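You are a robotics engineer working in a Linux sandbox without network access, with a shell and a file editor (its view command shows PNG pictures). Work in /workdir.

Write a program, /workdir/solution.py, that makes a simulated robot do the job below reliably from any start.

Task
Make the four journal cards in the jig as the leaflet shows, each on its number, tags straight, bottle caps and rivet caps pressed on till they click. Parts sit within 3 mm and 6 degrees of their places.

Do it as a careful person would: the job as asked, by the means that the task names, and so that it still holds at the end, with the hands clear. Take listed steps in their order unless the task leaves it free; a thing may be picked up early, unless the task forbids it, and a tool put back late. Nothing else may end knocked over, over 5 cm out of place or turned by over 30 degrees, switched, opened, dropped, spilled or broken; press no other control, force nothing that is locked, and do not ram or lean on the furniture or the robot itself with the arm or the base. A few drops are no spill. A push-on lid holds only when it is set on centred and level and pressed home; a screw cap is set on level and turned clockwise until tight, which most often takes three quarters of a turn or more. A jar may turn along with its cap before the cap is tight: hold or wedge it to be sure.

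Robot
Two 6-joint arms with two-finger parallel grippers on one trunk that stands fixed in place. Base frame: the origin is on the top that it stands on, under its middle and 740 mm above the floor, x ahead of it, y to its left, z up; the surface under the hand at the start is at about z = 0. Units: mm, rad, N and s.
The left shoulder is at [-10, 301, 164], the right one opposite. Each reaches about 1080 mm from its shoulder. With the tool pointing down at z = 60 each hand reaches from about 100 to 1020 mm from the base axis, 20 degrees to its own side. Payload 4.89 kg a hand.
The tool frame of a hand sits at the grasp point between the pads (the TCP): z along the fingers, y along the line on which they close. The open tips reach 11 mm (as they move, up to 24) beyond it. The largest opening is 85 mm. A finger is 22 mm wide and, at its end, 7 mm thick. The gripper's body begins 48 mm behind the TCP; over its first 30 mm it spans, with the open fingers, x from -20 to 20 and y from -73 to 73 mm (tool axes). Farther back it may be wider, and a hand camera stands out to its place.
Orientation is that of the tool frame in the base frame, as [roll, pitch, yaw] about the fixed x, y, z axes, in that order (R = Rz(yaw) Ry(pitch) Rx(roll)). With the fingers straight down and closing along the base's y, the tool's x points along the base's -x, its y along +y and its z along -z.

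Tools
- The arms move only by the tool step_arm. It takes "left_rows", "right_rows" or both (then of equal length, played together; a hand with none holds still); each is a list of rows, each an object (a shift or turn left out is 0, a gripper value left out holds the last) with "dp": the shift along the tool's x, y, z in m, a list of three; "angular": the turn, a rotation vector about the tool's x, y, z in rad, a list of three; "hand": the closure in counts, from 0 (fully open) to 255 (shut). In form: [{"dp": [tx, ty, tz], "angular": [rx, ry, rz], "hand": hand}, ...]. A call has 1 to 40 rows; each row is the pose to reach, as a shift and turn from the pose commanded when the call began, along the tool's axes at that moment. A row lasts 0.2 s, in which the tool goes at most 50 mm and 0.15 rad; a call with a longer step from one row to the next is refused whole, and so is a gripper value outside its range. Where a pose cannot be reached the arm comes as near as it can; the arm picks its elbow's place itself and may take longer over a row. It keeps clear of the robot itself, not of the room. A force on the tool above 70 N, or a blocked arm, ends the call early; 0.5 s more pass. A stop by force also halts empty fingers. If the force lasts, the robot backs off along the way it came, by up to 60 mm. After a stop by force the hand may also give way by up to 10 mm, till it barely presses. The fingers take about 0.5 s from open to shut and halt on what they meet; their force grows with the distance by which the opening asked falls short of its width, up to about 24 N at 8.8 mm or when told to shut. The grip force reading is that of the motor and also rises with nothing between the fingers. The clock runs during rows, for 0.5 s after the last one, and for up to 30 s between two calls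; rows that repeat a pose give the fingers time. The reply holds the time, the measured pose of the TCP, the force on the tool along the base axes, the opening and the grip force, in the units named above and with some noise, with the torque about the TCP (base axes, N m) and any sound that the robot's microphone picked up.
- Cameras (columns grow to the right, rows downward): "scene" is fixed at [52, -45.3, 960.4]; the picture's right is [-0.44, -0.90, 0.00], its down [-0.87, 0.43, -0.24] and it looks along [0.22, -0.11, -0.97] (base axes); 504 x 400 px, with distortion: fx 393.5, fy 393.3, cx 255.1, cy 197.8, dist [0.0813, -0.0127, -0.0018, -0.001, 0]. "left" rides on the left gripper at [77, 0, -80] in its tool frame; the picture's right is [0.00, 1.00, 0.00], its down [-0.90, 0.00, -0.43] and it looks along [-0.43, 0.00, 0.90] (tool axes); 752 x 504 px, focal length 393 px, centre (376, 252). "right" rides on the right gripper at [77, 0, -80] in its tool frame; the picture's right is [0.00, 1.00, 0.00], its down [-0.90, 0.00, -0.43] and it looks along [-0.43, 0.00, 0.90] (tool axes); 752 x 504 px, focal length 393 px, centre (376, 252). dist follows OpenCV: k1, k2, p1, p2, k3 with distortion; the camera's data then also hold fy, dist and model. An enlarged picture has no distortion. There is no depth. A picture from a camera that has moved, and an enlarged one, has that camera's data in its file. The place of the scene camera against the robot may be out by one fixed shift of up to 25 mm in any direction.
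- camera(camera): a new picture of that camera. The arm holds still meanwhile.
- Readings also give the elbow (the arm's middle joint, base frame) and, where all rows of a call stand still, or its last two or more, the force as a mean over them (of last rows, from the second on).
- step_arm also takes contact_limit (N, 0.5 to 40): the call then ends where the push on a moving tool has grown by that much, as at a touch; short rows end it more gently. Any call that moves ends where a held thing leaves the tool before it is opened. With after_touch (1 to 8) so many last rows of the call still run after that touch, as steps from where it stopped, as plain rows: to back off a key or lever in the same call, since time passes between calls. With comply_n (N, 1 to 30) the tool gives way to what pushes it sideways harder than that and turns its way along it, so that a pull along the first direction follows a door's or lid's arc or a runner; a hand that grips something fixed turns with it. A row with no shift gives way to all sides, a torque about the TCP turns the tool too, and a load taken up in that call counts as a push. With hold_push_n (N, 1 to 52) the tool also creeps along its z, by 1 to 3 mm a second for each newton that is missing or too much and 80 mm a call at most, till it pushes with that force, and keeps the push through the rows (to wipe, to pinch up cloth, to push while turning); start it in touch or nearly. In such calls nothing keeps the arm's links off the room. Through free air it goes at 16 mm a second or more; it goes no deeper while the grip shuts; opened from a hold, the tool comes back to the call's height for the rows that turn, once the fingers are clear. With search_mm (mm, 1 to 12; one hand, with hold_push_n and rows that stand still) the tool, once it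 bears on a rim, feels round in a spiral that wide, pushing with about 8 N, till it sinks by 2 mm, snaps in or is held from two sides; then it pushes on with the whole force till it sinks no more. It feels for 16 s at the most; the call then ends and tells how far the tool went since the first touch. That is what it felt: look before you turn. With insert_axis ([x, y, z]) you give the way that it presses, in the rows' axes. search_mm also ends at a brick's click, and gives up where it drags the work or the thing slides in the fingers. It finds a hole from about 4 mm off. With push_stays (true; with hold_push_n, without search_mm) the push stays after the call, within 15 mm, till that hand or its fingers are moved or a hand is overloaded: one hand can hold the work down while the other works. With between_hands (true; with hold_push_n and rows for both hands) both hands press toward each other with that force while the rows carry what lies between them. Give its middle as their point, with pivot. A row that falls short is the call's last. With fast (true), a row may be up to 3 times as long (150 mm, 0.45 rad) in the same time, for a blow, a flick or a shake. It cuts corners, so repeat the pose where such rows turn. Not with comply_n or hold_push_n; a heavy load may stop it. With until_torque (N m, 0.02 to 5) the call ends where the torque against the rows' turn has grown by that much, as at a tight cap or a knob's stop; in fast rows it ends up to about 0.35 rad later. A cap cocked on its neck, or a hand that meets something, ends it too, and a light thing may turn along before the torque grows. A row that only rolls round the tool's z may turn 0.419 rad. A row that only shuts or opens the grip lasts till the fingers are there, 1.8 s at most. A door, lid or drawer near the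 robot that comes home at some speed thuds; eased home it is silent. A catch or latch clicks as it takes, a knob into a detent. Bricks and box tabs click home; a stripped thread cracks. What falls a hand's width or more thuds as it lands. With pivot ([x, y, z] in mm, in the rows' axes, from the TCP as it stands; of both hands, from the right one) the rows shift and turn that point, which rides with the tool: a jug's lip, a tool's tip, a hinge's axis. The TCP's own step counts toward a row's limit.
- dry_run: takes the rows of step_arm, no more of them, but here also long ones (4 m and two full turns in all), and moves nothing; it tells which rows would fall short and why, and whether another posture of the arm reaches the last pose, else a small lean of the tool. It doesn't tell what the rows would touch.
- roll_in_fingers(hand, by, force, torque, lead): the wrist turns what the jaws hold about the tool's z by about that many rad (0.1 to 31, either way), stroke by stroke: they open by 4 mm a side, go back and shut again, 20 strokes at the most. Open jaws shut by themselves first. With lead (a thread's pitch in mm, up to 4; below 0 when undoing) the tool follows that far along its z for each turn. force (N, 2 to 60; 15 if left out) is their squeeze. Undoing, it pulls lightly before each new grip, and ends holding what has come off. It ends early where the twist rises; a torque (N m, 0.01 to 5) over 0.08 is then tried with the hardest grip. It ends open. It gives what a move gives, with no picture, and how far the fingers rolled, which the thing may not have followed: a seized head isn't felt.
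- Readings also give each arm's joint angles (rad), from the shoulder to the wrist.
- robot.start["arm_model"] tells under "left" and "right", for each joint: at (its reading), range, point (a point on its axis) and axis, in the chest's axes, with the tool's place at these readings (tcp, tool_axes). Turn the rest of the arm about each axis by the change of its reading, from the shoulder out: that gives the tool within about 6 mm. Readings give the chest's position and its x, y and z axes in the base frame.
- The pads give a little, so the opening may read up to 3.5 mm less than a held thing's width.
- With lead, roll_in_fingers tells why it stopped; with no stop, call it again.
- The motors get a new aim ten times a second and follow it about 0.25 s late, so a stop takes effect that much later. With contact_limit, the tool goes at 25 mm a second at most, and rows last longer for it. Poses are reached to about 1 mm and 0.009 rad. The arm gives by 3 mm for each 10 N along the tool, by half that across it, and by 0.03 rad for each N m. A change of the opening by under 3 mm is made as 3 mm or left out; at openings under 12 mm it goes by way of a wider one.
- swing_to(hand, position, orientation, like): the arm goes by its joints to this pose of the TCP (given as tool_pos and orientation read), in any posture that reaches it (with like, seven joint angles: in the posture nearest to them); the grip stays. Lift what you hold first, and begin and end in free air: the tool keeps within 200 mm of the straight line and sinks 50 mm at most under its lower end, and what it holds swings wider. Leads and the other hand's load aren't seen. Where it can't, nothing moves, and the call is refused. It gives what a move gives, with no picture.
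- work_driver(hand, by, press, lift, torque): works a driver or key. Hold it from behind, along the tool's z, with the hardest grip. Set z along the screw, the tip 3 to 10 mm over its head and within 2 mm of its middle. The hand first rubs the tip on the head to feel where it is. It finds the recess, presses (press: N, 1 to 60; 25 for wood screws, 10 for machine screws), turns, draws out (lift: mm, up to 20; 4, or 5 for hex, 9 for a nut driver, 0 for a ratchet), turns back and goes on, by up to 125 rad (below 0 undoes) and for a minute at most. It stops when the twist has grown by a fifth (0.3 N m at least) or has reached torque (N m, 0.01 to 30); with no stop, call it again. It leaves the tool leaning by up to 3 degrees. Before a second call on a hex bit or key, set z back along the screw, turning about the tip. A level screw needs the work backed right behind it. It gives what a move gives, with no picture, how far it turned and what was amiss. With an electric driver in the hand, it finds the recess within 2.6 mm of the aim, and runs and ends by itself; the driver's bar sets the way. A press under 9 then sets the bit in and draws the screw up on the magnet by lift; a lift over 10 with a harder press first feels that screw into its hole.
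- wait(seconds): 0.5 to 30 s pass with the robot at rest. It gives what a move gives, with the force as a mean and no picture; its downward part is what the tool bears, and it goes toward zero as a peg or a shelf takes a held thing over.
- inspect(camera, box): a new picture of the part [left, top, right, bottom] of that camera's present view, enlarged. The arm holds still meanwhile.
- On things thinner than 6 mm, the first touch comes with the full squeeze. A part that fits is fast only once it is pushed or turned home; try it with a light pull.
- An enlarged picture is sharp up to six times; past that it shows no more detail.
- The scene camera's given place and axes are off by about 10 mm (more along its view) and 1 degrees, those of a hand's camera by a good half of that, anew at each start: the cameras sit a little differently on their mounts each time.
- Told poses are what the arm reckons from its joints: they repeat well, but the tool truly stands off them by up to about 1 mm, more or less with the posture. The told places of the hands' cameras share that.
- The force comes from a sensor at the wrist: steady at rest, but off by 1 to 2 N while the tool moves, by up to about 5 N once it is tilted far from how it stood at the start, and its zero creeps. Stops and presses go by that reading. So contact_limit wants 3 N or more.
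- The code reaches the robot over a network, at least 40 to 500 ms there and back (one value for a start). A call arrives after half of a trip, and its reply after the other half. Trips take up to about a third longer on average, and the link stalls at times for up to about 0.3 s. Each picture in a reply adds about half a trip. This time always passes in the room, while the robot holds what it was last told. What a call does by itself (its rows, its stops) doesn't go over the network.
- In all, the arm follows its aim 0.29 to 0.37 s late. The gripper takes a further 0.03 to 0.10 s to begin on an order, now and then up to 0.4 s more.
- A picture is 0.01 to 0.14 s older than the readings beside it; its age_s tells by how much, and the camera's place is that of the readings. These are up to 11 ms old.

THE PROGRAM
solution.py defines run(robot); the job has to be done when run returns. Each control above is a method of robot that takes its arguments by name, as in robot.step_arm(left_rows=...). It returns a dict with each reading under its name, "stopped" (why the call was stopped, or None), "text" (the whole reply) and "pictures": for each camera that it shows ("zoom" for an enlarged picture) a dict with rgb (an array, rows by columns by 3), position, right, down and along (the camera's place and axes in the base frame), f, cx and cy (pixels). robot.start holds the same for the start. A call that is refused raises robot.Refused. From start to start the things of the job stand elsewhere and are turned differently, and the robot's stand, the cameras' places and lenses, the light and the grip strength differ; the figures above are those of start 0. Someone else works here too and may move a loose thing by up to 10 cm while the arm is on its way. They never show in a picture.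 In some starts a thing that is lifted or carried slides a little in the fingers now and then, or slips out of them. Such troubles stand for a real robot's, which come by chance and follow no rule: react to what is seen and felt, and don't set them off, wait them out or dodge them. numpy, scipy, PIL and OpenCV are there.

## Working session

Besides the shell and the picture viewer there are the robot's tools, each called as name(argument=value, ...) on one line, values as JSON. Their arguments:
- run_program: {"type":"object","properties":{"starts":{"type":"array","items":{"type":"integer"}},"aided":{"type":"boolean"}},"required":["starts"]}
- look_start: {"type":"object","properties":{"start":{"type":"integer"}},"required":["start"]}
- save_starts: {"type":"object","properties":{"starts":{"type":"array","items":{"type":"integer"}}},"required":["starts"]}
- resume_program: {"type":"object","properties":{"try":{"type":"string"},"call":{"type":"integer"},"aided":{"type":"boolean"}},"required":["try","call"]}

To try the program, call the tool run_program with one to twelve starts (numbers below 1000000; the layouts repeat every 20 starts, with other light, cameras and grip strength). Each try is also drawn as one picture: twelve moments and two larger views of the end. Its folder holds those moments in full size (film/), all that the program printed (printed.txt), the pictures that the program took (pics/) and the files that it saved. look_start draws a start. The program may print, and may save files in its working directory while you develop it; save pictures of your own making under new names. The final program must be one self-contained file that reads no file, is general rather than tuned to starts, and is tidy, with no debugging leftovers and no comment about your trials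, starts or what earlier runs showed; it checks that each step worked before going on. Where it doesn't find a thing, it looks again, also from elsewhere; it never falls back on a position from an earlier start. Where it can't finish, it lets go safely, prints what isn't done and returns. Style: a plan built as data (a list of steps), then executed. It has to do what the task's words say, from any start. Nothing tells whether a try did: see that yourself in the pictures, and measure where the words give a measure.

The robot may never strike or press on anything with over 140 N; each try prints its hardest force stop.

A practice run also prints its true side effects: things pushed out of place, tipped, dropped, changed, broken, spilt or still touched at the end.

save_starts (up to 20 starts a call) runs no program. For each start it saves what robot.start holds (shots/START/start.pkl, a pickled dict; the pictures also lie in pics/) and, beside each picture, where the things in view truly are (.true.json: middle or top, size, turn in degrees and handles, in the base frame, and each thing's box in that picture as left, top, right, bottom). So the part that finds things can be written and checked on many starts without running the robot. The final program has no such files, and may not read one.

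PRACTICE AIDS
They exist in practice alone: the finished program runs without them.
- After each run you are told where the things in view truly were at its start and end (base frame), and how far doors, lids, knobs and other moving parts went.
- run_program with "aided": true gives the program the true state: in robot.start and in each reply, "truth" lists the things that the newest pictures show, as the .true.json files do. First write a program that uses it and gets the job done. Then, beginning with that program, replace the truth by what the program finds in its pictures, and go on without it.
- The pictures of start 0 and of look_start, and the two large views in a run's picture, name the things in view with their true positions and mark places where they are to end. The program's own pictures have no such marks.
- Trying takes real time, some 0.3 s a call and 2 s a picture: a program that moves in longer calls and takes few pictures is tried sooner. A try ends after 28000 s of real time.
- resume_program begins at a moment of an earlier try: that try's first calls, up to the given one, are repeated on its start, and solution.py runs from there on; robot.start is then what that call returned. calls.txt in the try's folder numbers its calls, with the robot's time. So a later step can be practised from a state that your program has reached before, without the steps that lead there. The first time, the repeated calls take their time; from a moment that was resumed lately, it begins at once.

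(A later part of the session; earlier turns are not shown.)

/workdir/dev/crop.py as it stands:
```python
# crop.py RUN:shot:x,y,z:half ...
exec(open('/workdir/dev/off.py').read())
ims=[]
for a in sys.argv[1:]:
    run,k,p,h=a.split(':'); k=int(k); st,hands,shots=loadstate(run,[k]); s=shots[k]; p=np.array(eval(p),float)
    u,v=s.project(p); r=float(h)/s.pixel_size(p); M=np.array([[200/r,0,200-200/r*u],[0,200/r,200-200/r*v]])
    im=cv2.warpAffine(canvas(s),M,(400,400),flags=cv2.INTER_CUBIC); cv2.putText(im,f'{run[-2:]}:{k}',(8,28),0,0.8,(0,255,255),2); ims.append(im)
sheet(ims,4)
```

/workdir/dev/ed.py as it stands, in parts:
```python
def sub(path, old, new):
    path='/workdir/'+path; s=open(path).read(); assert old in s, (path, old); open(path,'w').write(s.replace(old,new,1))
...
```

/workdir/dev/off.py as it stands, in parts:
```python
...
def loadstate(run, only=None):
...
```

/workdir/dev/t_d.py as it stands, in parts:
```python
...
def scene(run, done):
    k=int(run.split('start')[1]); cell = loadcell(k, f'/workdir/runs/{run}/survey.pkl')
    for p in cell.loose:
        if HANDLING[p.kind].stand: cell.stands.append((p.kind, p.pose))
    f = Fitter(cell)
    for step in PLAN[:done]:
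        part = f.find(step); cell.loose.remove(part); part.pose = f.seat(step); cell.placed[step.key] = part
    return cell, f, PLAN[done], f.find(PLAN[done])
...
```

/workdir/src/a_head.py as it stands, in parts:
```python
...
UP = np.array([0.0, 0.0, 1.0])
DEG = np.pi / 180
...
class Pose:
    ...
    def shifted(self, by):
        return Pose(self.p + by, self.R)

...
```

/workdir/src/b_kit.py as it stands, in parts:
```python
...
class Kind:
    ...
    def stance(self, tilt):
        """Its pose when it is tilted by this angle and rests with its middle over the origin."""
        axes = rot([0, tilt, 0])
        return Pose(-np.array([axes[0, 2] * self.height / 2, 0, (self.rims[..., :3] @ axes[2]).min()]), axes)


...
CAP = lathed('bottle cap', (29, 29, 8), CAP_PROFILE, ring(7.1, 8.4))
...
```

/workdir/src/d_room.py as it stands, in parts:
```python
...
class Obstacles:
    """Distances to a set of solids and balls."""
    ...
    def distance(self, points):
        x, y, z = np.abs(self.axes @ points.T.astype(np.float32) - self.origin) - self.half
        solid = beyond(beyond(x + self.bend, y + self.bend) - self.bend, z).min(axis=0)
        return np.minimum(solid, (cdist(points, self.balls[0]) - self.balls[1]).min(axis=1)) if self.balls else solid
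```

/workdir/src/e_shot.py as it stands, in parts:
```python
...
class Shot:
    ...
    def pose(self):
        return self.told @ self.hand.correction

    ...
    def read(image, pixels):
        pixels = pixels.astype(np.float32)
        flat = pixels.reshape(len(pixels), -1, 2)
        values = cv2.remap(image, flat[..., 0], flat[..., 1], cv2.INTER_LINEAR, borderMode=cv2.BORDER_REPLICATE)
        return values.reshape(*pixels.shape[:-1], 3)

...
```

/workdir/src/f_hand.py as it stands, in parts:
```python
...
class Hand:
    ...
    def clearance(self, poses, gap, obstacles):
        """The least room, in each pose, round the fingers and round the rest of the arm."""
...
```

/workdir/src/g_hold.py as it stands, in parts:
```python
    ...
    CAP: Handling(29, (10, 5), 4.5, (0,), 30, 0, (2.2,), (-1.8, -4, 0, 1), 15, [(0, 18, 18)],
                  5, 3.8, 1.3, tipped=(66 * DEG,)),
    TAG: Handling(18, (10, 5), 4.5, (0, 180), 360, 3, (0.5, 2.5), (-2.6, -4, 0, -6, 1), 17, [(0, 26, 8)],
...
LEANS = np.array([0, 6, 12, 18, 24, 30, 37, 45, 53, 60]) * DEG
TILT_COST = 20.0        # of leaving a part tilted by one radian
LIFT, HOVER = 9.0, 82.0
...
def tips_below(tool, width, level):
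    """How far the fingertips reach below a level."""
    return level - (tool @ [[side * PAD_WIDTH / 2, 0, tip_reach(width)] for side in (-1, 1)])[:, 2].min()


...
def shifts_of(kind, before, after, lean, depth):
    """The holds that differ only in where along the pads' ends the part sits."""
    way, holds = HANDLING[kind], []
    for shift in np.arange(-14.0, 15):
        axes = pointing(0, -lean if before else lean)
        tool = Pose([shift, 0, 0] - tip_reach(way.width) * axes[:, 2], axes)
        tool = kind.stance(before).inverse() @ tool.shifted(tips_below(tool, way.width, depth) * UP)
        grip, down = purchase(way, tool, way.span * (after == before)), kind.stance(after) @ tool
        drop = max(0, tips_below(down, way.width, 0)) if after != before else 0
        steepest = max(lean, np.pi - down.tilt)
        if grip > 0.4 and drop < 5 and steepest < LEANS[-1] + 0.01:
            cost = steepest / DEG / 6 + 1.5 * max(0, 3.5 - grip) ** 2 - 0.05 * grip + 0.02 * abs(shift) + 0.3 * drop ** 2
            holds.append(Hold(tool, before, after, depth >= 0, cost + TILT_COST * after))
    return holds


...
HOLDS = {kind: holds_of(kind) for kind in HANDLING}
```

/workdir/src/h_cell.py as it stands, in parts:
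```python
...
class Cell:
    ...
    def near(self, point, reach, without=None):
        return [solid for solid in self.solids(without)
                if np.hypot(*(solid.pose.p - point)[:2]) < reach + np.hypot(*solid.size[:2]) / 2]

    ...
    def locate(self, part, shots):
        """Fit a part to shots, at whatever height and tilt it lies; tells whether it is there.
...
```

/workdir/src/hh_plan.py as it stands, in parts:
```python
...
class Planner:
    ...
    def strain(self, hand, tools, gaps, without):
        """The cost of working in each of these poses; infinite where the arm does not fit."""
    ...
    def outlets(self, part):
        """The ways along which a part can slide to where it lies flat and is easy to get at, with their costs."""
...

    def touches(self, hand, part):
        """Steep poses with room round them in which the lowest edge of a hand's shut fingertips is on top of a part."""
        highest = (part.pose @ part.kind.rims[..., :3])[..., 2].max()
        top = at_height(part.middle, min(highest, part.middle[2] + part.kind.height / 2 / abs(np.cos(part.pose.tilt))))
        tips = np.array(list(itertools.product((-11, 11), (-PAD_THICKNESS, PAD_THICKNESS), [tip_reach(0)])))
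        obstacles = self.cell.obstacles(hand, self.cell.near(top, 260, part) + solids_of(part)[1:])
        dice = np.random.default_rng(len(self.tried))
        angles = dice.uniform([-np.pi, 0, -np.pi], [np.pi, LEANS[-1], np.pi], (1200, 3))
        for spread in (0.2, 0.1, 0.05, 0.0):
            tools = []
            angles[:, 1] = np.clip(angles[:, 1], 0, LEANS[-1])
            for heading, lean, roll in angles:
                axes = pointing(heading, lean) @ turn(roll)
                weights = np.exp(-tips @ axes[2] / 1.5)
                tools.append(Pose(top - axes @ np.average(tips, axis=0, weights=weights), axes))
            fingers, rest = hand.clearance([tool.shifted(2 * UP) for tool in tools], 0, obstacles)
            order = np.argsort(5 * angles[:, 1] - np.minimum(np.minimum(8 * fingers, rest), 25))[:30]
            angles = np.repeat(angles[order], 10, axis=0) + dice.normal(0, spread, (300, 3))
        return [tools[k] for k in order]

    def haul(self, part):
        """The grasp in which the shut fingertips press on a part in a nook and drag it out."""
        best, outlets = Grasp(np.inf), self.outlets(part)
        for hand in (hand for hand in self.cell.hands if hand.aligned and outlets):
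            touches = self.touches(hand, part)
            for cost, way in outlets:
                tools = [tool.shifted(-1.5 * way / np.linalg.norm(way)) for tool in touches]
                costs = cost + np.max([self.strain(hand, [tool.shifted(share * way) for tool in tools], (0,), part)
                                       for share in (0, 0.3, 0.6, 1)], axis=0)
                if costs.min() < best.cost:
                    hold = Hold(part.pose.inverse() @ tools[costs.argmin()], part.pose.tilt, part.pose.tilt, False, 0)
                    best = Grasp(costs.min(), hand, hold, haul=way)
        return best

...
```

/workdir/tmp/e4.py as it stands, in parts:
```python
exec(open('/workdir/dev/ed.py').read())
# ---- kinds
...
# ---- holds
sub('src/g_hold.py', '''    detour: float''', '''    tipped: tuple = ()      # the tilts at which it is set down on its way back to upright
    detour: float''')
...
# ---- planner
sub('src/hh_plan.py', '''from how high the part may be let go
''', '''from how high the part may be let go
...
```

```bash
cd /workdir && cat src/e_shot.py src/c_kin.py; cat dev/dbg.py dev/sum.py dev/ed.py
```

```text
# ---------------------------------------------------------------- pictures

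class Shot:
    """A picture of a hand camera, with what stood in front of that camera."""

    def __init__(self, picture, hand, blockers, load=()):
        self.rgb = np.asarray(picture['rgb'], np.float32)
        self.tone = cv2.GaussianBlur(np.sqrt(self.rgb + 4), (0, 0), 0.7)
        axes = np.array([picture[name] for name in ('right', 'down', 'along')], float).T
        self.told = Pose(np.array(picture['position'], float), Rotation.from_matrix(axes).as_matrix())
        self.focal = picture['f']
        self.middle = np.array([picture['cx'], picture['cy']]) - 0.5
        self.hand, self.blockers, self.load = hand, blockers, load
        self.noise = np.median(np.linalg.norm(self.tone[:, 2:] - self.tone[:, :-2], axis=2)) / 2

    @property
    def pose(self):
        return self.told @ self.hand.correction

    def project(self, points):
        local = self.pose.inverse() @ points
        return self.middle + self.focal * local[..., :2] / np.maximum(local[..., 2:], 1)

    def pixel_size(self, point):
        return (self.pose.inverse() @ point)[..., 2] / self.focal

    def shows(self, points, blockers=()):
        """Which points lie in the picture with nothing known in front of them."""
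        pixels = self.project(points)
        free = ((pixels > 2) & (pixels < np.array(self.rgb.shape[1::-1]) - 3)).all(axis=-1)
        for solid in [*self.blockers, *blockers]:
            into = solid.pose.inverse()
            eye = into @ self.pose.p
            rays = into @ points - eye + 1e-9
            half = np.array(solid.size) / 2
            low, high = (half * [-1, -1, 0] - eye) / rays, (half * [1, 1, 2] - eye) / rays
            enters, leaves = np.minimum(low, high).max(axis=-1), np.maximum(low, high).min(axis=-1)
            free &= (enters > leaves) | (enters > 1) | (leaves < 0)
        return free

    @staticmethod
    def read(image, pixels):
        pixels = pixels.astype(np.float32)
        flat = pixels.reshape(len(pixels), -1, 2)
        values = cv2.remap(image, flat[..., 0], flat[..., 1], cv2.INTER_LINEAR, borderMode=cv2.BORDER_REPLICATE)
        return values.reshape(*pixels.shape[:-1], 3)

    def colours(self, points):
        return self.read(self.rgb, self.project(points))

    def patch(self, plane, half, cell):
        """The picture laid on a plane (rows along its x, columns along its y), and where that holds."""
        x, y = (np.arange(-round(h / cell), round(h / cell) + 1) * cell for h in half)
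        points = plane @ np.stack(np.meshgrid(x, y, [0.0], indexing='ij'), axis=-1)[:, :, 0]
        blur = 0.4 * cell / max(self.pixel_size(plane.p), 1e-3)
        image = cv2.GaussianBlur(self.rgb, (0, 0), min(blur, 8)) if blur > 0.6 else self.rgb
        free = self.shows(points[::3, ::3]).astype(np.uint8)
        free = cv2.erode(cv2.resize(free, (len(y), len(x)), interpolation=cv2.INTER_NEAREST), np.ones((5, 5)))
        return self.read(image, self.project(points)), free > 0

    def grain(self, plane, half, cell):
        """Directions of the edges on a plane, as complex numbers with twice their angle."""
        image, free = self.patch(plane, half, cell)
        tone = cv2.GaussianBlur(np.sqrt(image + 4), (0, 0), 0.7)
        slope = np.gradient(tone, axis=0) + 1j * np.gradient(tone, axis=1)
        power = (np.abs(slope) ** 2).sum(axis=2)
        floor = 6 * np.median(power[free]) + 0.002 if free.any() else 1
        return ndimage.gaussian_filter((slope ** 2).sum(axis=2) / (power + floor) * free, 0.6), free

    def outline(self, kind, pose):
        """The edges of a thing that face this camera, in the thing's frame."""
        eye = pose.inverse() @ self.pose.p
        if kind.period:
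            rays = kind.rims[..., :3] - eye
            outward = np.cross(kind.rims[..., 3:], UP)
            outermost = np.argmax((rays * outward).sum(axis=2) / np.abs(rays[..., 2]), axis=0)
            rim = kind.rims[outermost, np.arange(len(outermost))]
            return np.vstack([kind.marks, rim[rim[:, 2] < kind.height]])
        cloud = kind.rims[..., :3].reshape(-1, 3)
        pixels = self.project(pose @ cloud)
        hull = cv2.convexHull(pixels.astype(np.float32), returnPoints=False)[:, 0]
        hull = np.append(hull, hull[0])
        way = np.cumsum([0, *np.linalg.norm(np.diff(pixels[hull], axis=0), axis=1)])
        stops = np.linspace(0, way[-1], 97)
        places = np.stack([np.interp(stops, way, axis) for axis in cloud[hull].T], axis=1)
        along = places[2::2] - places[:-2:2]
        rim = np.hstack([places[1::2], along / (np.linalg.norm(along, axis=1, keepdims=True) + 1e-9)])
        return np.vstack([rim, kind.marks])

    def trace(self, thing, offset, reach, blockers=()):
        """Find a thing's edges near where its pose, shifted by an offset, puts them.

        Gives the points, the way across the edge at each (square to the line of sight),
        how far along that way the edge shows, and how clearly.
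        """
        pose = thing.pose.shifted(offset)
        edges = self.outline(thing.kind, pose)
        blockers = blockers if thing is self.hand.load else [*blockers, *self.load]
        edges = edges[self.shows(pose @ edges[:, :3], blockers)]
        if len(edges) < 3:
            return np.empty((0, 3)), np.empty((0, 3)), np.empty(0), np.empty(0)
        seen = self.pose.inverse() @ pose
        places, along = seen @ edges[:, :3], edges[:, 3:] @ seen.R.T
        across = np.cross(along, places)
        across /= np.linalg.norm(across, axis=1, keepdims=True)
        pixel = places[:, 2].mean() / self.focal
        blur = max(0.7 * pixel, reach / 8, 0.06)
        steps = np.arange(-round(2 * reach / blur) - 5, round(2 * reach / blur) + 6) * blur / 2
        points = (places[:, None, None] + steps[:, None, None] * across[:, None, None]
                  + np.linspace(-0.4, 0.4, 5)[:, None] * along[:, None, None])
        profile = self.read(self.tone, self.middle + self.focal * points[..., :2] / points[..., 2:]).mean(axis=2)
        rise = np.linalg.norm(ndimage.gaussian_filter1d(profile, 2, axis=1, order=1, mode='nearest'), axis=2)
        peaks = (rise >= np.roll(rise, 1, axis=1)) & (rise >= np.roll(rise, -1, axis=1))
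        merit = np.sqrt(rise) * peaks * np.exp(-(steps / reach) ** 2)
        best, row = 1 + np.argmax(merit[:, 1:-1], axis=1), np.arange(len(edges))
        before, at, after = rise[row, best - 1], rise[row, best], rise[row, best + 1]
        shift = np.clip(0.5 * (before - after) / (before - 2 * at + after - 1e-9), -1, 1)
        contrast = 5 * at * peaks[row, best]
        clarity = contrast ** 2 / (contrast ** 2 + (0.15 + 2 * self.noise) ** 2)
        return thing.pose @ edges[:, :3], across @ self.pose.R.T, steps[best] + shift * blur / 2, clarity


def seek(shot, kind, centre, reach, cell, yaws=None, count=1, stances=(spun(0),)):
    """The likeliest poses, with their scores, of a thing near centre and at its height, in any of these stances."""
    if yaws is None:
        yaws = np.linspace(0, kind.period, 1 + int(kind.period * kind.radius / cell / 2.5), endpoint=False)
    poses = [stance @ spun(yaw) for stance in stances for yaw in yaws]
    eye, outlines = shot.pose.p - centre, []
    for pose in poses:
        edges = kind.marks if len(kind.marks) else shot.outline(kind, pose.shifted(centre))
        rays = pose @ [edges[:, :3], edges[:, :3] + 0.1 * edges[:, 3:]] - eye
        outlines.append((eye + rays * (kind.height - eye[2]) / rays[..., 2:])[..., :2] / cell)
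    size = int(np.abs(outlines).max()) + 2
    grain, _ = shot.grain(Pose(centre + kind.height * UP), np.broadcast_to(reach, 2) + size * cell, cell)
    grain = np.dstack([grain.real, grain.imag]).astype(np.float32)
    scores = []
    for places, ahead in outlines:
        doubled = 2 * np.arctan2(*(ahead - places).T[::-1]) + np.pi
        template = np.zeros((2 * size + 1, 2 * size + 1, 2), np.float32)
        np.add.at(template, tuple(np.round(places).astype(int).T + size), np.stack([np.cos(doubled), np.sin(doubled)], 1))
        scores.append(cv2.matchTemplate(grain, template, cv2.TM_CCORR) / len(places))
    score = np.max(scores, axis=0)
    peaks = np.argwhere(score == ndimage.maximum_filter(score, int(min(kind.size[:2]) / cell / 2) * 2 + 1))
    peaks = sorted(map(tuple, peaks), key=lambda peak: -score[peak])[:count]
    return [(poses[np.argmax([one[peak] for one in scores])]
             .shifted(centre + at_height((peak - (np.array(score.shape) - 1) / 2) * cell, 0)), score[peak])
            for peak in peaks]


LEVEL = (5, 5, 0, 0, 0, 0.2)
UPRIGHT = (5, 5, 8, 0, 0, 0.2)
TILTED = (5, 5, 0, 0.15, 0.15, 0.2)
LOOSE = (5, 5, 8, 0.15, 0.15, 0.2)
LEANINGS = [[Pose(np.zeros(3), rot(turn(direction) @ [0, tilt * DEG, 0])) for tilt in (11, 22, 33, 44)]
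            for direction in np.arange(8) * np.pi / 4]


def nudge(twist):
    return Pose(twist[:3], rot(twist[3:]))


def fit(thing, shots, slack, reach=2.0, blockers=(), play=0.0):
    """Move a thing till its edges lie on those in the shots; gives the share of them that was found.

    slack is how far the thing may be out, along and about the base axes, and play is how far
    the first of two shots may disagree with the second.
    """
    stiffness, moved = (np.array([*slack, play, play, play]) + 1e-6) ** -2, np.zeros(9)
    finest = max(0.4, *(shot.pixel_size(thing.top) for shot in shots))
    for span in [*np.geomspace(max(reach, 2 * finest), finest, 5), finest]:
        rows, gaps, weights, shares = [], [], [], []
        for shot in shots:
            earlier = shot is not shots[-1]
            points, across, gap, clarity = shot.trace(thing, earlier * moved[6:], span, blockers)
            rows.append(np.hstack([across, np.cross(points - thing.middle, across), earlier * across]))
            gaps.append(gap)
            weights.append(clarity * 20 / (20 + len(gap)))
            shares.append(np.sum(clarity * (np.abs(gap) < 0.7 * span)) / max(len(gap), 24))
        rows, gaps, weights = np.vstack(rows), np.concatenate(gaps), np.concatenate(weights)
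        step = np.zeros(9)
        for width in span * np.array([1, 0.6, 0.45, 0.4]):
            trust = weights / (1 + ((gaps - rows @ step) / width) ** 2) ** 2 / (0.3 * span) ** 2
            step = np.linalg.solve(rows.T * trust @ rows + np.diag(stiffness),
                                   rows.T @ (trust * gaps) - moved * stiffness)
        moved += step
        thing.pose = Pose(thing.middle + step[:3], rot(step[3:6])) @ thing.pose.shifted(-thing.middle)
    return min(shares) * np.exp(-moved[6:] @ moved[6:] / 3.0 ** 2)


def read_digit(shot, plane, half):
    """The digit printed round a plane's origin, and how well it matches."""
    x, y = np.meshgrid((np.arange(32) - 15.5) / 16 * half[0], (23.5 - np.arange(48)) / 24 * half[1])
    if not shot.shows(plane @ np.dstack([x, y, 0 * x])[::8, ::8]).all():
        return None, 0
    matches = []
    for dx, dy in itertools.product((-0.7, 0, 0.7), repeat=2):
        light = shot.colours(plane @ np.dstack([x + dx, y + dy, 0 * x])).max(axis=2)
        ink = -np.minimum(light, np.percentile(light, 60)).reshape(12, 4, 8, 4).mean(axis=(1, 3)).ravel()
        ink = (ink - ink.mean()) / (ink.std() + 1)
        for digit, drawing in DIGITS.items():
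            model = np.array(['.+#'.index(c) for c in drawing.replace(' ', '')])
            matches.append((np.mean(ink * (model - model.mean())) / model.std(), digit))
    return max(matches)[::-1]


def read_number(shot, thing, place, half):
    """Label a thing by its digit and turn its frame so that the digit is upright; gives the match."""
    readings = [(read_digit(shot, pose @ Pose.flat(*place, thing.kind.height), half), pose)
                for pose in (thing.pose, thing.pose @ spun(np.pi))]
    (thing.label, match), thing.pose = max(
        readings, key=lambda reading: reading[0][1] + 0.1 * np.cos(reading[1].yaw + np.pi / 2))
    return match


def find_jig(shot):
    """The rough pose of the blue plate in a wide picture, or None."""
    plane, half, cell = Pose.flat(400, 0, PLATE.height), np.array([400, 900]), 3
    image, free = shot.patch(plane, half, cell)
    blue = ndimage.binary_closing(free & (image[..., 2] > 1.3 * image[..., 0] + 10))
    labels, count = ndimage.label(blue)
    for label in 1 + np.argsort(-np.bincount(labels.ravel())[1:])[:3]:
        middle, size, angle = cv2.minAreaRect(np.argwhere(labels == label).astype(np.float32))
        if np.allclose(sorted(size, reverse=True), np.divide(PLATE.size[:2], cell), rtol=0.13):
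            yaw = angle * DEG + (size[0] < size[1]) * np.pi / 2
            place = (np.array(middle) - (np.array(blue.shape) - 1) / 2) * cell
            return plane @ Pose.flat(*place, 0, wrap(yaw + np.pi / 2, np.pi) - np.pi / 2)
    return None


def find_border(shot, guess, reach, length, ends):
    """Where the wood of the table meets something paler, near a guess whose x points at that thing.

    With ends, wood is to show again past both ends of the border. Gives its pose and contrast.
    """
    cell, band = 2, 5
    template = np.ones((2 * band, round(length / cell) + 6 * band * ends), np.float32)
    template[band:, 3 * band * ends:template.shape[1] - 3 * band * ends] = -1
    half = np.add(reach, np.multiply(template.shape, cell / 2))
    best = (0, guess)
    for turns in (np.arange(-12, 13, 2), np.arange(-1.5, 2, 0.5)):
        for plane in [Pose(guess.p, best[1].R @ turn(angle * DEG)) for angle in turns]:
            image, free = shot.patch(plane, half, cell)
            wood = (image[..., 0] - image[..., 2]) / (image[..., 0] + image[..., 2] + 10)
            wood = (np.clip(wood - (np.percentile(wood[free], 85) - 0.2), -0.15, 0.15) * free if free.any() else 0 * wood)
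            score = cv2.matchTemplate(wood.astype(np.float32), template, cv2.TM_CCORR) / template.size / 0.15
            peak = np.unravel_index(score.argmax(), score.shape)
            if score[peak] > best[0]:
                best = (score[peak], plane @ Pose.flat(*(peak - (np.array(score.shape) - 1) / 2) * cell, 0))
    return best[::-1]


def align_camera(hand, shots, jig):
    """Find how a camera sits on its mount, and where the pockets are, from shots taken all round them.

    Gives the root mean square of what is left over.
    """
    sightings = []
    for shot in shots:
        yaws = jig.pose.yaw + np.arange(-5, 6) * DEG
        seen = Thing(POCKETS, seek(shot, POCKETS, jig.pose.p, 24, 1.5, yaws)[0][0])
        if fit(seen, [shot], LOOSE, 3) > 0.4:
            points = POCKETS.marks[::4, :3]
            points = points[shot.shows(seen.pose @ points)]
            sightings.append((shot.told, points, shot.pose.inverse() @ (seen.pose @ points)))
    if len(sightings) < 4:
        return np.inf

    def unpack(x):
        return nudge(x[:6]), jig.pose @ Pose.flat(x[6], x[7], 0, x[8])

    def misses(x):
        correction, pose = unpack(x)
        result = [0.2 * x[:6] / [10, 10, 10, 0.01, 0.01, 0.01]]
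< truncated lines 276-392 >
...is=0)

    def joints(self, pose):
        """Joint angles for a tool pose; NaN if it is out of reach."""
        x, z = pose.R[:, 0] * self.mirror, pose.R[:, 2] * self.mirror
        wrist = (pose.p - self.base) * self.mirror - TOOL_LENGTH * z
        radius = np.hypot(wrist[0], wrist[1])
        if radius < WRIST_SIDE + 5:
            return np.full(6, np.nan)
        pan = np.arctan2(wrist[1], wrist[0]) - np.arcsin(WRIST_SIDE / radius)
        c, s = np.cos(pan), np.sin(pan)
        frame = np.array([[c, s, 0], [-s, c, 0], [0, 0, 1]])
        x, z, wrist = frame @ x, frame @ z, frame @ wrist
        slope = np.arctan2(-z[0], -z[2])
        a = np.array([np.cos(slope), 0, -np.sin(slope)])
        out, up = wrist[0] - WRIST_REACH * a[0], wrist[2] - WRIST_REACH * a[2]
        bend = (out ** 2 + up ** 2 - UPPER_ARM ** 2 - FOREARM ** 2) / (2 * UPPER_ARM * FOREARM)
        if abs(bend) > 1:
            return np.full(6, np.nan)
        elbow = np.arccos(bend)
        lift = np.arctan2(out, up) - np.arctan2(FOREARM * np.sin(elbow), UPPER_ARM + FOREARM * bend)
        b = np.array([z[1] * a[2], z[2] * a[0] - z[0] * a[2], -z[1] * a[0]])
        return np.array([pan, lift, elbow, lift + elbow - slope, np.arccos(z[1]),
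                         np.arctan2(-x @ b, -x @ a)])

    def slack(self, q):
        """Least distance of the joints from their limits and from a stretched or folded elbow."""
        q = np.atleast_2d(q)
        ends = np.minimum(q - self.limits[:, 0], self.limits[:, 1] - q).min(axis=1)
        return np.min([ends, (q[:, 2] - 0.2) / 2, FOLDED - q[:, 2]], axis=0)

    def frames(self, q):
        """Shoulder axis, elbow, wrist joints, wrist axis, TCP and tool axes for rows of angles."""
        q = np.atleast_2d(q)[:, :, None]
        zero = 0 * q[:, 0]
        u = np.hstack([np.cos(q[:, 0]), np.sin(q[:, 0]), zero])
        v = np.hstack([-np.sin(q[:, 0]), np.cos(q[:, 0]), zero])
        bent, slope = q[:, 1] + q[:, 2], q[:, 1] + q[:, 2] - q[:, 3]
        elbow = UPPER_ARM * (np.sin(q[:, 1]) * u + np.cos(q[:, 1]) * UP) + FOREARM_SIDE * v
        first = elbow + FOREARM * (np.sin(bent) * u + np.cos(bent) * UP)
        a = np.cos(slope) * u - np.sin(slope) * UP
        second = first + (WRIST_SIDE - FOREARM_SIDE) * v
        z = np.cos(q[:, 4]) * v + np.sin(q[:, 4]) * np.cross(v, a)
        x = -np.cos(q[:, 5]) * a - np.sin(q[:, 5]) * np.cross(z, a)
        tcp = second + WRIST_REACH * a + TOOL_LENGTH * z
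        v, a, x, z = (w * self.mirror for w in (v, a, x, z))
        elbow, first, second, tcp = (w * self.mirror + self.base for w in (elbow, first, second, tcp))
        return v, elbow, first, second, a, tcp, np.stack([x, np.cross(z, x), z], axis=-1)

    def poses(self, q):
        return [Pose(p, R) for p, R in zip(*self.frames(q)[-2:])]

    def balls(self, q, gap):
        """Centres (a row for each posture) and radii of balls over the parts of the arm."""
        v, elbow, first, second, a, tcp, axes = self.frames(q)
        z, base = axes[:, :, 2], self.base + 0 * v
        shoulder, knee = base + SHOULDER_SIDE * v, elbow + (SHOULDER_SIDE - FOREARM_SIDE) * v

        def rods(*spans):
            centres = [one + t * (two - one) for one, two, _, n in spans for t in np.linspace(0, 1, n)]
            return np.stack(centres, axis=1), np.array([r for _, _, r, n in spans for _ in range(n)])

        body, fingers = ((tcp[:, None] + np.einsum('nij,mj->nmi', axes, b[:, :3]), b[:, 3]) for b in hand_balls(gap))
        root = shoulder + 0.25 * (knee - shoulder)
        return {'column': rods((base - 150 * UP, base, 58, 1), (base - 95 * UP, base - 25 * UP, 77, 3),
                               (base, shoulder, 64, 3), (shoulder, root, 58, 3)),
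                'arm': rods((root, knee, 56, 7), (knee, elbow + 15 * v, 58, 3), (elbow, first, 41, 9)),
                'wrist': rods((first - 20 * v, second, 42, 5), (second - 12 * a, second + (WRIST_REACH + 10) * a, 42, 5),
                              (tcp - (TOOL_LENGTH + 20) * z, tcp - 160 * z, 42, 4)),
                'body': body, 'fingers': fingers}

import pickle, time, traceback, sys
_run = run
INJECT = {}; BUDGET = (1900, 3000)
def run(robot):
    np.set_printoptions(precision=2, suppress=True, linewidth=200)
    log = open('log.txt', 'w'); G = globals(); state = dict(n=0, t=0, cell=None, truth=None); shots = []; known = {}
    def say(*a): print(f"[{state['n']} {state['t']:.0f}s]", *a, file=log, flush=True)
    def fmt(P): return f'{P.p} yaw {P.yaw/DEG:.1f} tilt {np.arccos(np.clip(P.R[2, 2], -1, 1))/DEG:.1f}'
    def tfmt(t): return f"{t['name']} {t['centre']} yaw {t['yaw']} tilt {t.get('tilt')}"
    def truth_near(p, name=''):
        ts = [t for t in state['truth'] or [] if 'centre' in t and name.split()[0] in t['name']]
        return ' TRUE ' + tfmt(min(ts, key=lambda t: np.linalg.norm(t['centre'] - p))) if ts else ''
    class Spy:
        start, Refused = robot.start, robot.Refused
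        def step_arm(s, **k):
            if state['n'] > BUDGET[0] or time.time() - t > BUDGET[1]: raise SystemError('budget')
            h = state['cell'].active; key = f'{h.side}_rows'
            if state.get('fuse') is not None and h.load and key in k and 'contact_limit' not in k:
                if state['fuse'] < len(k[key]):
                    rows = k[key][:state['fuse'] + 1]; way = HANDLING[h.load.kind]; state['fuse'] = None
                    rows[max(0, len(rows) - 2)]['hand'] = int(255 * (1 - (h.hold.width + 5) / OPEN))
                    robot.step_arm(**{key: rows}); state['n'] += 2
                    r = robot.step_arm(**{key: [dict(hand=int(255 * (1 - (h.hold.width - way.squeeze) / OPEN)))] * 2})
                    say('   INJECTED drop of', h.load, 'at', r[f'{h.side}_tool_pos'], r.get('heard', '')); state['fresh'] = h.load.kind.name
                    return {**r, 'stopped': 'injected'}
                state['fuse'] -= len(k[key])
            r = robot.step_arm(**k); state['n'] += 1; state['t'] = r['time_s']
            if r['stopped'] and 'as much as was asked' not in r['stopped']: say('   STOP', r['stopped'][:200])
            if r.get('heard'): say('   heard', r['heard'])
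            for l in r['text'].split('\n'):
                if 'out of reach' in l: say('   ', l[:220])
            return r
        def inspect(s, **k):
            state['n'] += 1; r = robot.inspect(**k); state['truth'] = r.get('truth')
            if state.get('fresh'):
                p = state['cell'].active.pose.p
                for x in state['truth'] or []:
                    if state['fresh'].split()[0] in x['name'] and 'centre' in x and x['centre'] != known.get(tuple(x['centre'])): say('   LANDED', tfmt(x), x['foot_top_z'])
                state['fresh'] = None
            for x in state['truth'] or []:
                if 'centre' in x: known[tuple(x['centre'])] = x['centre']
            return r
        def __getattr__(s, name):
            def call(**k):
                state['n'] += 1; return getattr(robot, name)(**k)
            return call
    def wrapm(owner, name, after=None, before=None):
        if owner is not None and not hasattr(owner, name): return
        old = G[name] if owner is None else getattr(owner, name)
        def new(*a, **k):
            b = before(*a, **k) if before else None
            r = old(*a, **k)
            if after: after(r, b, *a, **k)
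            return r
        G.__setitem__(name, new) if owner is None else setattr(owner, name, new)
    def init(s, *a):
        Exception.__init__(s, *a); h = state['cell'].active; say('!! TROUBLE', type(s).__name__, *a, '| gap', h.gap, 'at', h.pose.p); state['troubles'] = state.get('troubles', 0) + 1
    Trouble.__init__ = init
    def keep(s, b, h, *a):
        s.index = len(shots)
        shots.append(dict(rgb=None, told=(s.told.p, s.told.R), f=s.focal, middle=s.middle, side=h.side, gap=h.gap, tool=(h.pose.p, h.pose.R),
                          load=h.load and (h.load.kind.name, h.carried.p, h.carried.R), n=state['n'], truth=state['truth']))
    wrapm(Hand, 'shoot', keep)
    fits = []
    def onfit(r, b, t, sh, slack, *a):
        state['fit'] = r; fits.append((t.kind.name, [s.index for s in sh], slack, t.pose.p, t.pose.R, r, sys._getframe(2).f_code.co_name))
    wrapm(None, 'fit', onfit)
    def dump(name):
        c = state['cell']
        pickle.dump(dict(shots=shots, fits=fits, cal={h.side: (h.correction.p, h.correction.R, h.white) for h in c.hands}, tiles=c.tiles, ntall=len(c.tall),
                         things=[(t.kind.name, t.pose.p, t.pose.R, t.label) for t in c.loose + list(c.pockets.values()) + list(c.placed.values())],
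                         solids=[(s.pose.p, s.pose.R, s.size, s.round) for s in c.tall + c.low]), open(name, 'wb'))
    wrapm(Cell, '__init__', lambda r, b, c, *a: state.update(cell=c))
    wrapm(Cell, 'align', lambda r, b, c, h, j, o: say('align', h.side, h.aligned, h.correction.p, rotvec(h.correction.R)*1000, fmt(j.pose)))
    wrapm(Cell, 'survey', lambda r, b, c: (dump('survey.pkl'), say('survey', [sum(p.kind is k for p in c.loose) for k in HANDLING], [p.pose.p[:2].round().tolist() for p in c.loose if p.kind is RIVET])))
    wrapm(Cell, 'search', lambda r, b, *a, **k: say('  search found', r, fmt(r.pose), truth_near(r.pose.p, r.kind.name), 'shot', len(shots)-1) if r else say('  search failed'))
    wrapm(Cell, 'locate', lambda r, b, c, p, s: say('  locate', r, p, fmt(p.pose), 'was', b.p, 'shares', sorted([round(float(f[5]), 2) for f in fits[b.k:]])[::-1][:3], len(fits) - b.k, 'shots', [x.index for x in s], truth_near(p.pose.p, p.kind.name)),
          lambda c, p, s: (lambda P: (setattr(P, 'k', len(fits)), P)[1])(Pose(p.pose.p, p.pose.R)))
    wrapm(Fitter, 'perform', lambda r, b, f, s: r and say('== FAILED', s, r), lambda f, s: say('==', s, 'review' * s.review))
    def chosen(g, b, pl, part, seat):
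        t = part.pose @ g.hold.tool
        say('  choose', g.hand.side, f"cost {g.cost:.1f} lean {180-t.tilt/DEG:.0f} cam {'up' if t.R[2,0]>0 else 'down'} yaw {t.yaw/DEG:.0f} depth {-tips_below(t, g.hold.width, part.pose.p[2]):.1f} at {g.hold.tool.p[0]:.0f} open {g.hold.opening:.0f}",
            'grounded' * g.hold.grounded, 'direct' if g.goal else f'HAUL {g.haul}' if g.haul is not None else f'RELAY {g.hold.before/DEG:.0f}>{g.hold.after/DEG:.0f}', part.pose.p, f'cpu {time.process_time()-b:.1f}')
    wrapm(Planner, 'choose', chosen, lambda *a: time.process_time())
    wrapm(Planner, 'landing', lambda r, b, pl, h, s: say('  landing', fmt(r @ h.hold.tool.inverse())))
    wrapm(Fitter, 'pinch', lambda r, b, f, h, *a: say('  pinched gap', h.gap))
    wrapm(Fitter, 'drag', lambda r, b, f, p, g: say('  dragged', g.haul, 'to', p.pose.p))
    wrapm(Cell, 'pin_down', lambda r, b, c, t, s: say('  base', t, fmt(t.pose), 'moved', t.pose.p - b.p, 'share', round(float(r), 2), 'shots', [x.index for x in s]), lambda c, t, s: t.pose)
    wrapm(Cell, 'find_back_wall', lambda r, b, c: say('back wall', c.tall[len(MAST)+2].pose.p[0] - c.tall[len(MAST)+2].size[0]/2, 'side', c.tall[len(MAST)].pose @ [-200, 0, 0], 'leaflet', c.tall[len(MAST)+1].pose @ [-LEAFLET_LENGTH/2, 0, 10], 'shot', len(shots)-1))
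    def gauged(r, b, f, h, shot):
        say('  gauge d_tool', h.pose.R.T @ (h.carried.p - b.p), 'rot', h.pose.R.T @ rotvec(h.carried.R @ b.R.T)/DEG, 'shares', [round(float(x[5]), 2) for x in fits[b.k:]], 'shot', shot.index, 'carried', fmt(h.carried), truth_near(h.carried.p, h.load.kind.name))
    wrapm(Fitter, 'gauge', gauged, lambda f, h, s: (lambda P: (setattr(P, 'k', len(fits)), P)[1])(h.carried))
    wrapm(Hand, 'settle', lambda r, b, h, t, *a: state.update(settled=(h.pose.p - t.p, state['n'] - b)), lambda *a: state['n'])
    wrapm(Hand, 'feel', lambda r, b, h, t, lim, *a: say('  feel', lim, r, 'settled', *state['settled'], 'end', h.pose.p - t[-1].p, 'z', h.pose.p[2], 'F', h.force))
    wrapm(Fitter, 'seated', lambda r, b, f, s, p, *a: np.linalg.norm(f.seat(s).p - p.pose.p) < 25 and say('  seated', r, fmt(f.seat(s).inverse() @ p.pose), 'share', round(float(state['fit']), 2), 'shot', len(shots)-1, truth_near(p.pose.p, p.kind.name)))
    dice, done = np.random.default_rng(), set()
    def arm(r, b, f, part, grasp):
        key = state['step'].key; state['fuse'] = None
        if key not in done and dice.random() < INJECT.get(part.kind.name, 0): state['fuse'] = int(dice.integers(0, 20))
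        done.add(key)
    wrapm(Fitter, 'take', arm); wrapm(Fitter, 'advance', None, lambda f, s: state.update(step=s, fuse=None))
    t = time.time()
    try:
        _run(Spy())
        if 'truth' in robot.start:
            c = state['cell']; c.viewpoints = []; mid = np.mean([p.pose.p for p in c.pockets.values()], axis=0)
            s = c.look(mid, np.array([90, 110]), 330); c.park(c.active)
            for x in state['truth']:
                if 'centre' in x and np.abs(x['centre'] - mid)[:2].max() < 125: say('END', tfmt(x), x['foot_top_z'])
    except SystemError: say('BUDGET EXCEEDED'); print('budget exceeded')
    except Exception: say(traceback.format_exc()); raise
    finally:
        dump('state.pkl')
        print('troubles', state.get('troubles', 0), 'real', round(time.time()-t))
import sys,glob,re
for r in sorted(glob.glob(f'/workdir/runs/{sys.argv[1]}_*')):
    L=open(r+'/log.txt').read().split('\n'); print(r.split('/')[-1])
    steps=[]; cur=None
    for l in L:
        m=re.match(r'\[(\d+) (\d+)s\] (.*)',l)
        if not m: continue
        n,t,x=int(m[1]),int(m[2]),m[3].strip()
        if x.startswith('== FAILED'): cur and cur['ev'].append('**'+x[3:70]); continue
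        if x.startswith('==') and not (x.startswith('== card') and 'review' in x and cur and not cur['name'].endswith('review') and 'rivet cap on card 9' not in cur['name']):
            cur=dict(name=x[3:],n=n,ev=[]); steps.append(cur)
        elif cur:
            cur['end']=n
            e=None
            if 'INJECTED' in x: e='INJ'
            elif 'LANDED' in x: e=re.sub(r'.*?(\[.*?\]) yaw (\S+) tilt (\S+).*',r'\1t\3',x).replace('.0','').replace(' ','')
            elif 'TROUBLE' in x: e={'Dropped':'drop'}.get(x.split()[2], re.sub(r'the |rivet cap|bottle cap|daisy \w+|tag|card \d| on | their | way | to ','',x[18:].split('|')[0]).strip()[:22])
            elif 'dragged' in x: e='drag'
            elif 'landing' in x: e='relay'
            elif 'search failed' in x: e='nosearch'
            elif 'STOP' in x and 'left the' not in x: e=x[:40]
            if e and (not cur['ev'] or cur['ev'][-1]!=e): cur['ev'].append(e)
    for s in steps:
        if s['ev']: print(f"  {s['n']}-{s.get('end')} {s['name']}:", '; '.join(s['ev'])[:int(sys.argv[2]) if len(sys.argv)>2 else 230])
def sub(path, old, new):
    path='/workdir/'+path; s=open(path).read(); assert old in s, (path, old); open(path,'w').write(s.replace(old,new,1))
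def between(path, a, b, new):
    path='/workdir/'+path; s=open(path).read(); i=s.index(a); j=s.index(b,i) if b else len(s); open(path,'w').write(s[:i]+new+s[j:])
```

```bash
cd /workdir && cat > tmp/e5.py <<'EOF'
exec(open('/workdir/dev/ed.py').read())
sub('src/g_hold.py', "tipped=(66 * DEG,)", "tipped=(60 * DEG,)")
sub('src/g_hold.py', "steepest < LEANS[-1] + 0.01", "steepest < FLATTEST")
sub('src/g_hold.py', "TILT_COST = 20.0 ", "FLATTEST = 76 * DEG     # lean of a hand that sets a part down\nTILT_COST = 20.0 ")
EOF
python tmp/e5.py && time python dev/t_d.py 034_start19:11:92,94:424,-368,9 2>&1 | cut -c1-200
cat > tmp/q.py <<'EOF'
exec(open('/workdir/dev/off.py').read())
for k,h in HOLDS.items():
    from collections import Counter
    print(k.name, len(h), Counter((round(x.before/DEG), round(x.after/DEG)) for x in h))
for h in HOLDS[CAP]:
    if h.after!=h.before and h.opening>38:
        t=CAP.stance(h.before)@h.tool; u=CAP.stance(h.after)@h.tool
        print(round(h.cost,1), round(180-t.tilt/DEG), 'up' if t.R[2,0]>0 else 'down', round(180-u.tilt/DEG), 'up' if u.R[2,0]>0 else 'down', round(-tips_below(t,29,0),1), round(-tips_below(u,29,0),1), h.grounded)
EOF
time python tmp/q.py
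```

```text
034_start19:11:92,94:424,-368,9 True bottle cap [ 422.86 -378.28   17.  ] [-0. -0. -1.] 6.3s
   sightings [[423.0, -378.0, 9.0]]
   [ 423. -378.   17.] t180 55.4 right lean 53 cam down yaw 59 x -11 open 39 depth -7.9 RELAY 180>59 3.0s
      put lean 67 cam up yaw 120
   [152.  13.   0.] t0 9.4 right lean 0 cam down yaw -109 x 0 open 39 depth -0.0 direct 0.1s
card 880 Counter({(0, 0): 880})
daisy 116 Counter({(0, 0): 116})
bottle cap 368 Counter({(0, 0): 160, (180, 180): 160, (180, 60): 48})
tag 3600 Counter({(0, 0): 1400, (180, 180): 1400, (180, 74): 800})
rivet cap 210 Counter({(0, 0): 84, (90, 22): 20, (90, 90): 20, (117, 90): 20, (117, 117): 20, (180, 180): 20, (180, 90): 14, (117, 22): 12})
31.3 60 up 60 down -1.8 -1.1 False
31.3 60 down 60 up -1.8 -1.1 False
32.0 60 up 60 down -4.0 -0.0 False
32.0 60 down 60 up -4.0 -0.0 False
32.7 53 up 67 down -1.8 -1.4 False
32.7 53 down 67 up -1.8 -1.4 False
33.2 53 up 67 down -4.0 -0.3 False
33.2 53 down 67 up -4.0 -0.3 False
34.0 45 up 75 down -1.8 -1.4 False
34.0 45 down 75 up -1.8 -1.4 False
34.5 45 up 75 down -4.0 0.6 False
34.5 45 down 75 up -4.0 0.6 False
36.0 60 up 60 down -0.0 -2.9 True
36.0 60 down 60 up -0.0 -2.9 True
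37.9 53 up 67 down -0.0 -3.1 True
37.9 53 down 67 up -0.0 -3.1 True
39.4 60 up 60 down 1.0 -3.4 True
39.4 60 down 60 up 1.0 -3.4 True
39.5 45 up 75 down -0.0 -3.1 True
39.5 45 down 75 up -0.0 -3.1 True
41.7 53 up 67 down 1.0 -3.6 True
41.7 53 down 67 up 1.0 -3.6 True
44.1 45 up 75 down 1.0 -3.6 True
44.1 45 down 75 up 1.0 -3.6 True
real	0m13.972s
user	0m13.729s
sys	0m0.123s

real	0m1.781s
user	0m1.881s
sys	0m0.070s
```

```bash
cd /workdir && cat > tmp/q.py <<'EOF'
exec(open('/workdir/dev/t_d.py').read().split("if __name__")[0])
for a in ['034_start16:12:104,105:337,-148,12','034_start15:13:128,129:374,-160,20']:
    run, done, idx, p = a.split(':'); idx=eval(idx)
    cell, f, step, part = scene(run, int(done))
    st, hands, shots = loadstate(run, idx); shots=[shots[i] for i in idx]
    part.pose = Pose(np.array(eval(p), float)); part.rough=True
    print(cell.locate(part, shots), part.pose.p, part.pose.yaw/DEG, part.pose.tilt/DEG, [p.pose.p for p in cell.pockets.values()])
    o=f.planner.outlets(part); print(o)
    rim = part.pose @ part.kind.rims[[0, -1], ::2, :3].reshape(-1, 3)
    for s in cell.near(part.middle, 60, part):
        d=Obstacles([s]).distance(rim).min()
        if d<3: print('  solid', s.pose.p, s.size, d)
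    for h in cell.hands:
        T=f.planner.touches(h, part); print(h.side, f.planner.strain(h, T, (0,), part)[:5])
EOF
python tmp/q.py; python dev/crop.py 034_start16:104:337,-148,12:60 034_start16:105:337,-148,12:60 034_start15:128:374,-160,20:50 034_start15:129:374,-160,20:50
```

```text
True [ 337.36 -147.78   15.  ] 102.25290609453292 179.99999852122068 [array([ 381.47, -103.58,   12.  ]), array([ 381.57, -213.58,   12.  ]), array([ 289.47, -103.67,   12.  ]), array([ 289.57, -213.67,   12.  ])]
[(np.float64(17.988942464192707), array([-10.35,  38.64,   0.  ])), (np.float64(18.14490246772766), array([-5.18, 19.32,  0.  ]))]
  solid [ 335.52 -158.62    0.  ] (236, 180, 12) 0.0
  solid [ 351.21 -144.01   12.  ] (15.8, 3.6, 13.0) 2.094745
  solid [ 357.22 -150.01   12.  ] (3.8, 15.6, 13.0) 2.0947447
  solid [ 351.24 -173.21   12.  ] (15.8, 3.6, 13.0) 2.6803677
  solid [ 357.23 -167.21   12.  ] (3.8, 15.6, 13.0) 2.6803675
right [0.66 0.66 0.68 0.68 0.7 ]
left [1.17 1.17 1.17 1.19 1.19]
True [ 374.09 -160.24   20.95] -137.2473022705539 23.62741863377561 [array([ 381.34, -104.1 ,   12.  ]), array([ 381.35, -214.1 ,   12.  ]), array([ 289.34, -104.11,   12.  ]), array([ 289.35, -214.11,   12.  ])]
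[]
  solid [ 335.34 -159.11    0.  ] (236, 180, 12) 1.2096214
  solid [ 357.04 -150.51   12.  ] (3.8, 15.6, 13.0) 2.9521642
  solid [ 357.05 -167.71   12.  ] (3.8, 15.6, 13.0) 2.5164952
  solid [ 381.34 -104.1    20.  ] (88, 56, 3) 0.25339127
  solid [ 381.35 -214.1    20.  ] (88, 56, 3) 0.71632063
  solid [ 381.35 -194.1    23.  ] (38, 38, 3) 2.6463122
right [0. 0. 0. 0. 0.]
left [0.5 0.5 0.5 0.5 0.5]
```

View /workdir/tmp/a.png

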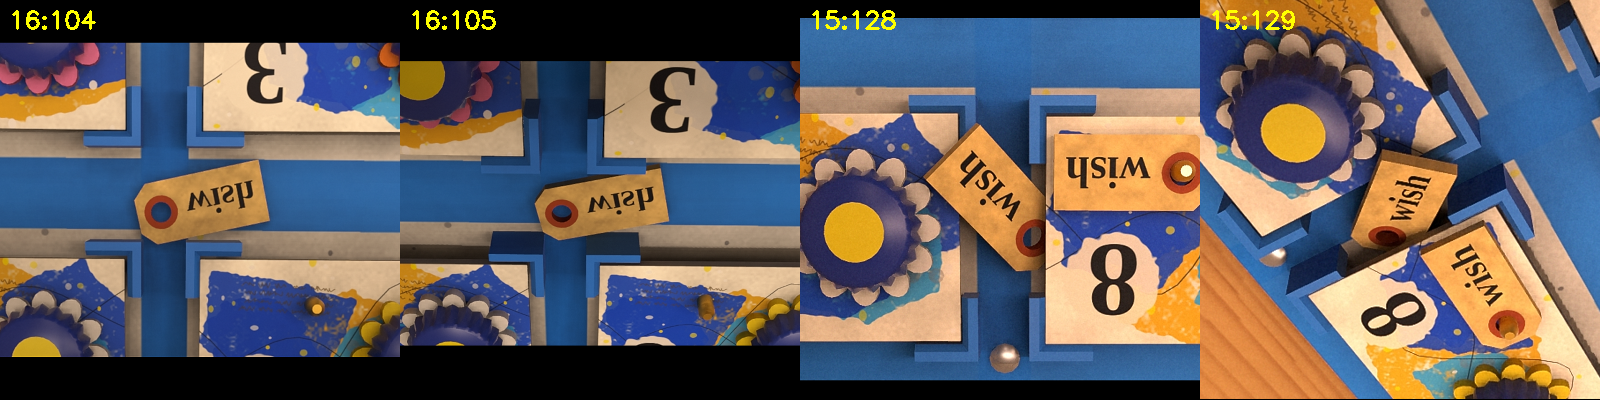

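```bash
cd /workdir && cat > tmp/e6.py <<'EOF'
exec(open('/workdir/dev/ed.py').read())
sub('src/hh_plan.py', '''    def touches(self, hand, part):
        """Steep poses with room round them in which the lowest edge of a hand's shut fingertips is on top of a part."""''',
'''    def touches(self, hand, part, ways):
        """Steep poses that put the lowest edge of the shut fingertips on a part and have room along these ways."""''')
sub('src/hh_plan.py', '''            fingers, rest = hand.clearance([tool.shifted(2 * UP) for tool in tools], 0, obstacles)
''', '''            fingers, rest = np.min([hand.clearance([tool.shifted(way + 2 * UP) for tool in tools], 0, obstacles)
                                    for way in ways], axis=0)
''')
sub('src/hh_plan.py', '''            touches = self.touches(hand, part)
''', '''            touches = [tool for shares in ((0,), (0, 0.5, 1))
                       for tool in self.touches(hand, part, np.outer(shares, outlets[0][1]))]
''')
EOF
python tmp/e6.py && time python dev/t_d.py 034_start16:12:104,105:337,-148,12 2>&1 | cut -c1-200
```

```text
034_start16:12:104,105:337,-148,12 True tag [ 337.36 -147.78   15.  ] [ 0.  0. -1.] 0.7s
   sightings [[338.0, -149.0, 12.0], [338.0, -148.0, 12.0], [338.0, -147.0, 12.0], [338.0, -148.0, 12.0], [338.0, -148.0, 12.0]]
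   [ 337. -148.   15.] t180 19.3 right lean 22 cam down yaw -108 x -0 open 0 depth 0.1 HAUL [-10.35  38.64   0.  ] 8.1s
   [ 327. -109.   15.] t180 18.9 right lean 7 cam up yaw -31 x -1 open 0 depth -0.2 HAUL [  5.18 -19.32   0.  ] 8.6s
   [ 332. -128.   15.] t180 17.0 right lean 7 cam up yaw -74 x -3 open 0 depth 0.2 HAUL [ 5.18 19.32  0.  ] 7.7s
   [ 337. -109.   15.] t180 18.7 right lean 8 cam up yaw 176 x 0 open 0 depth -0.2 HAUL [ 0. 20.  0.] 7.4s
   [337. -89.  15.] t180 17.2 right lean 8 cam up yaw 176 x 3 open 0 depth -0.2 HAUL [ -0. -20.   0.] 8.0s
real	0m55.858s
user	1m19.606s
sys	0m3.614s
```

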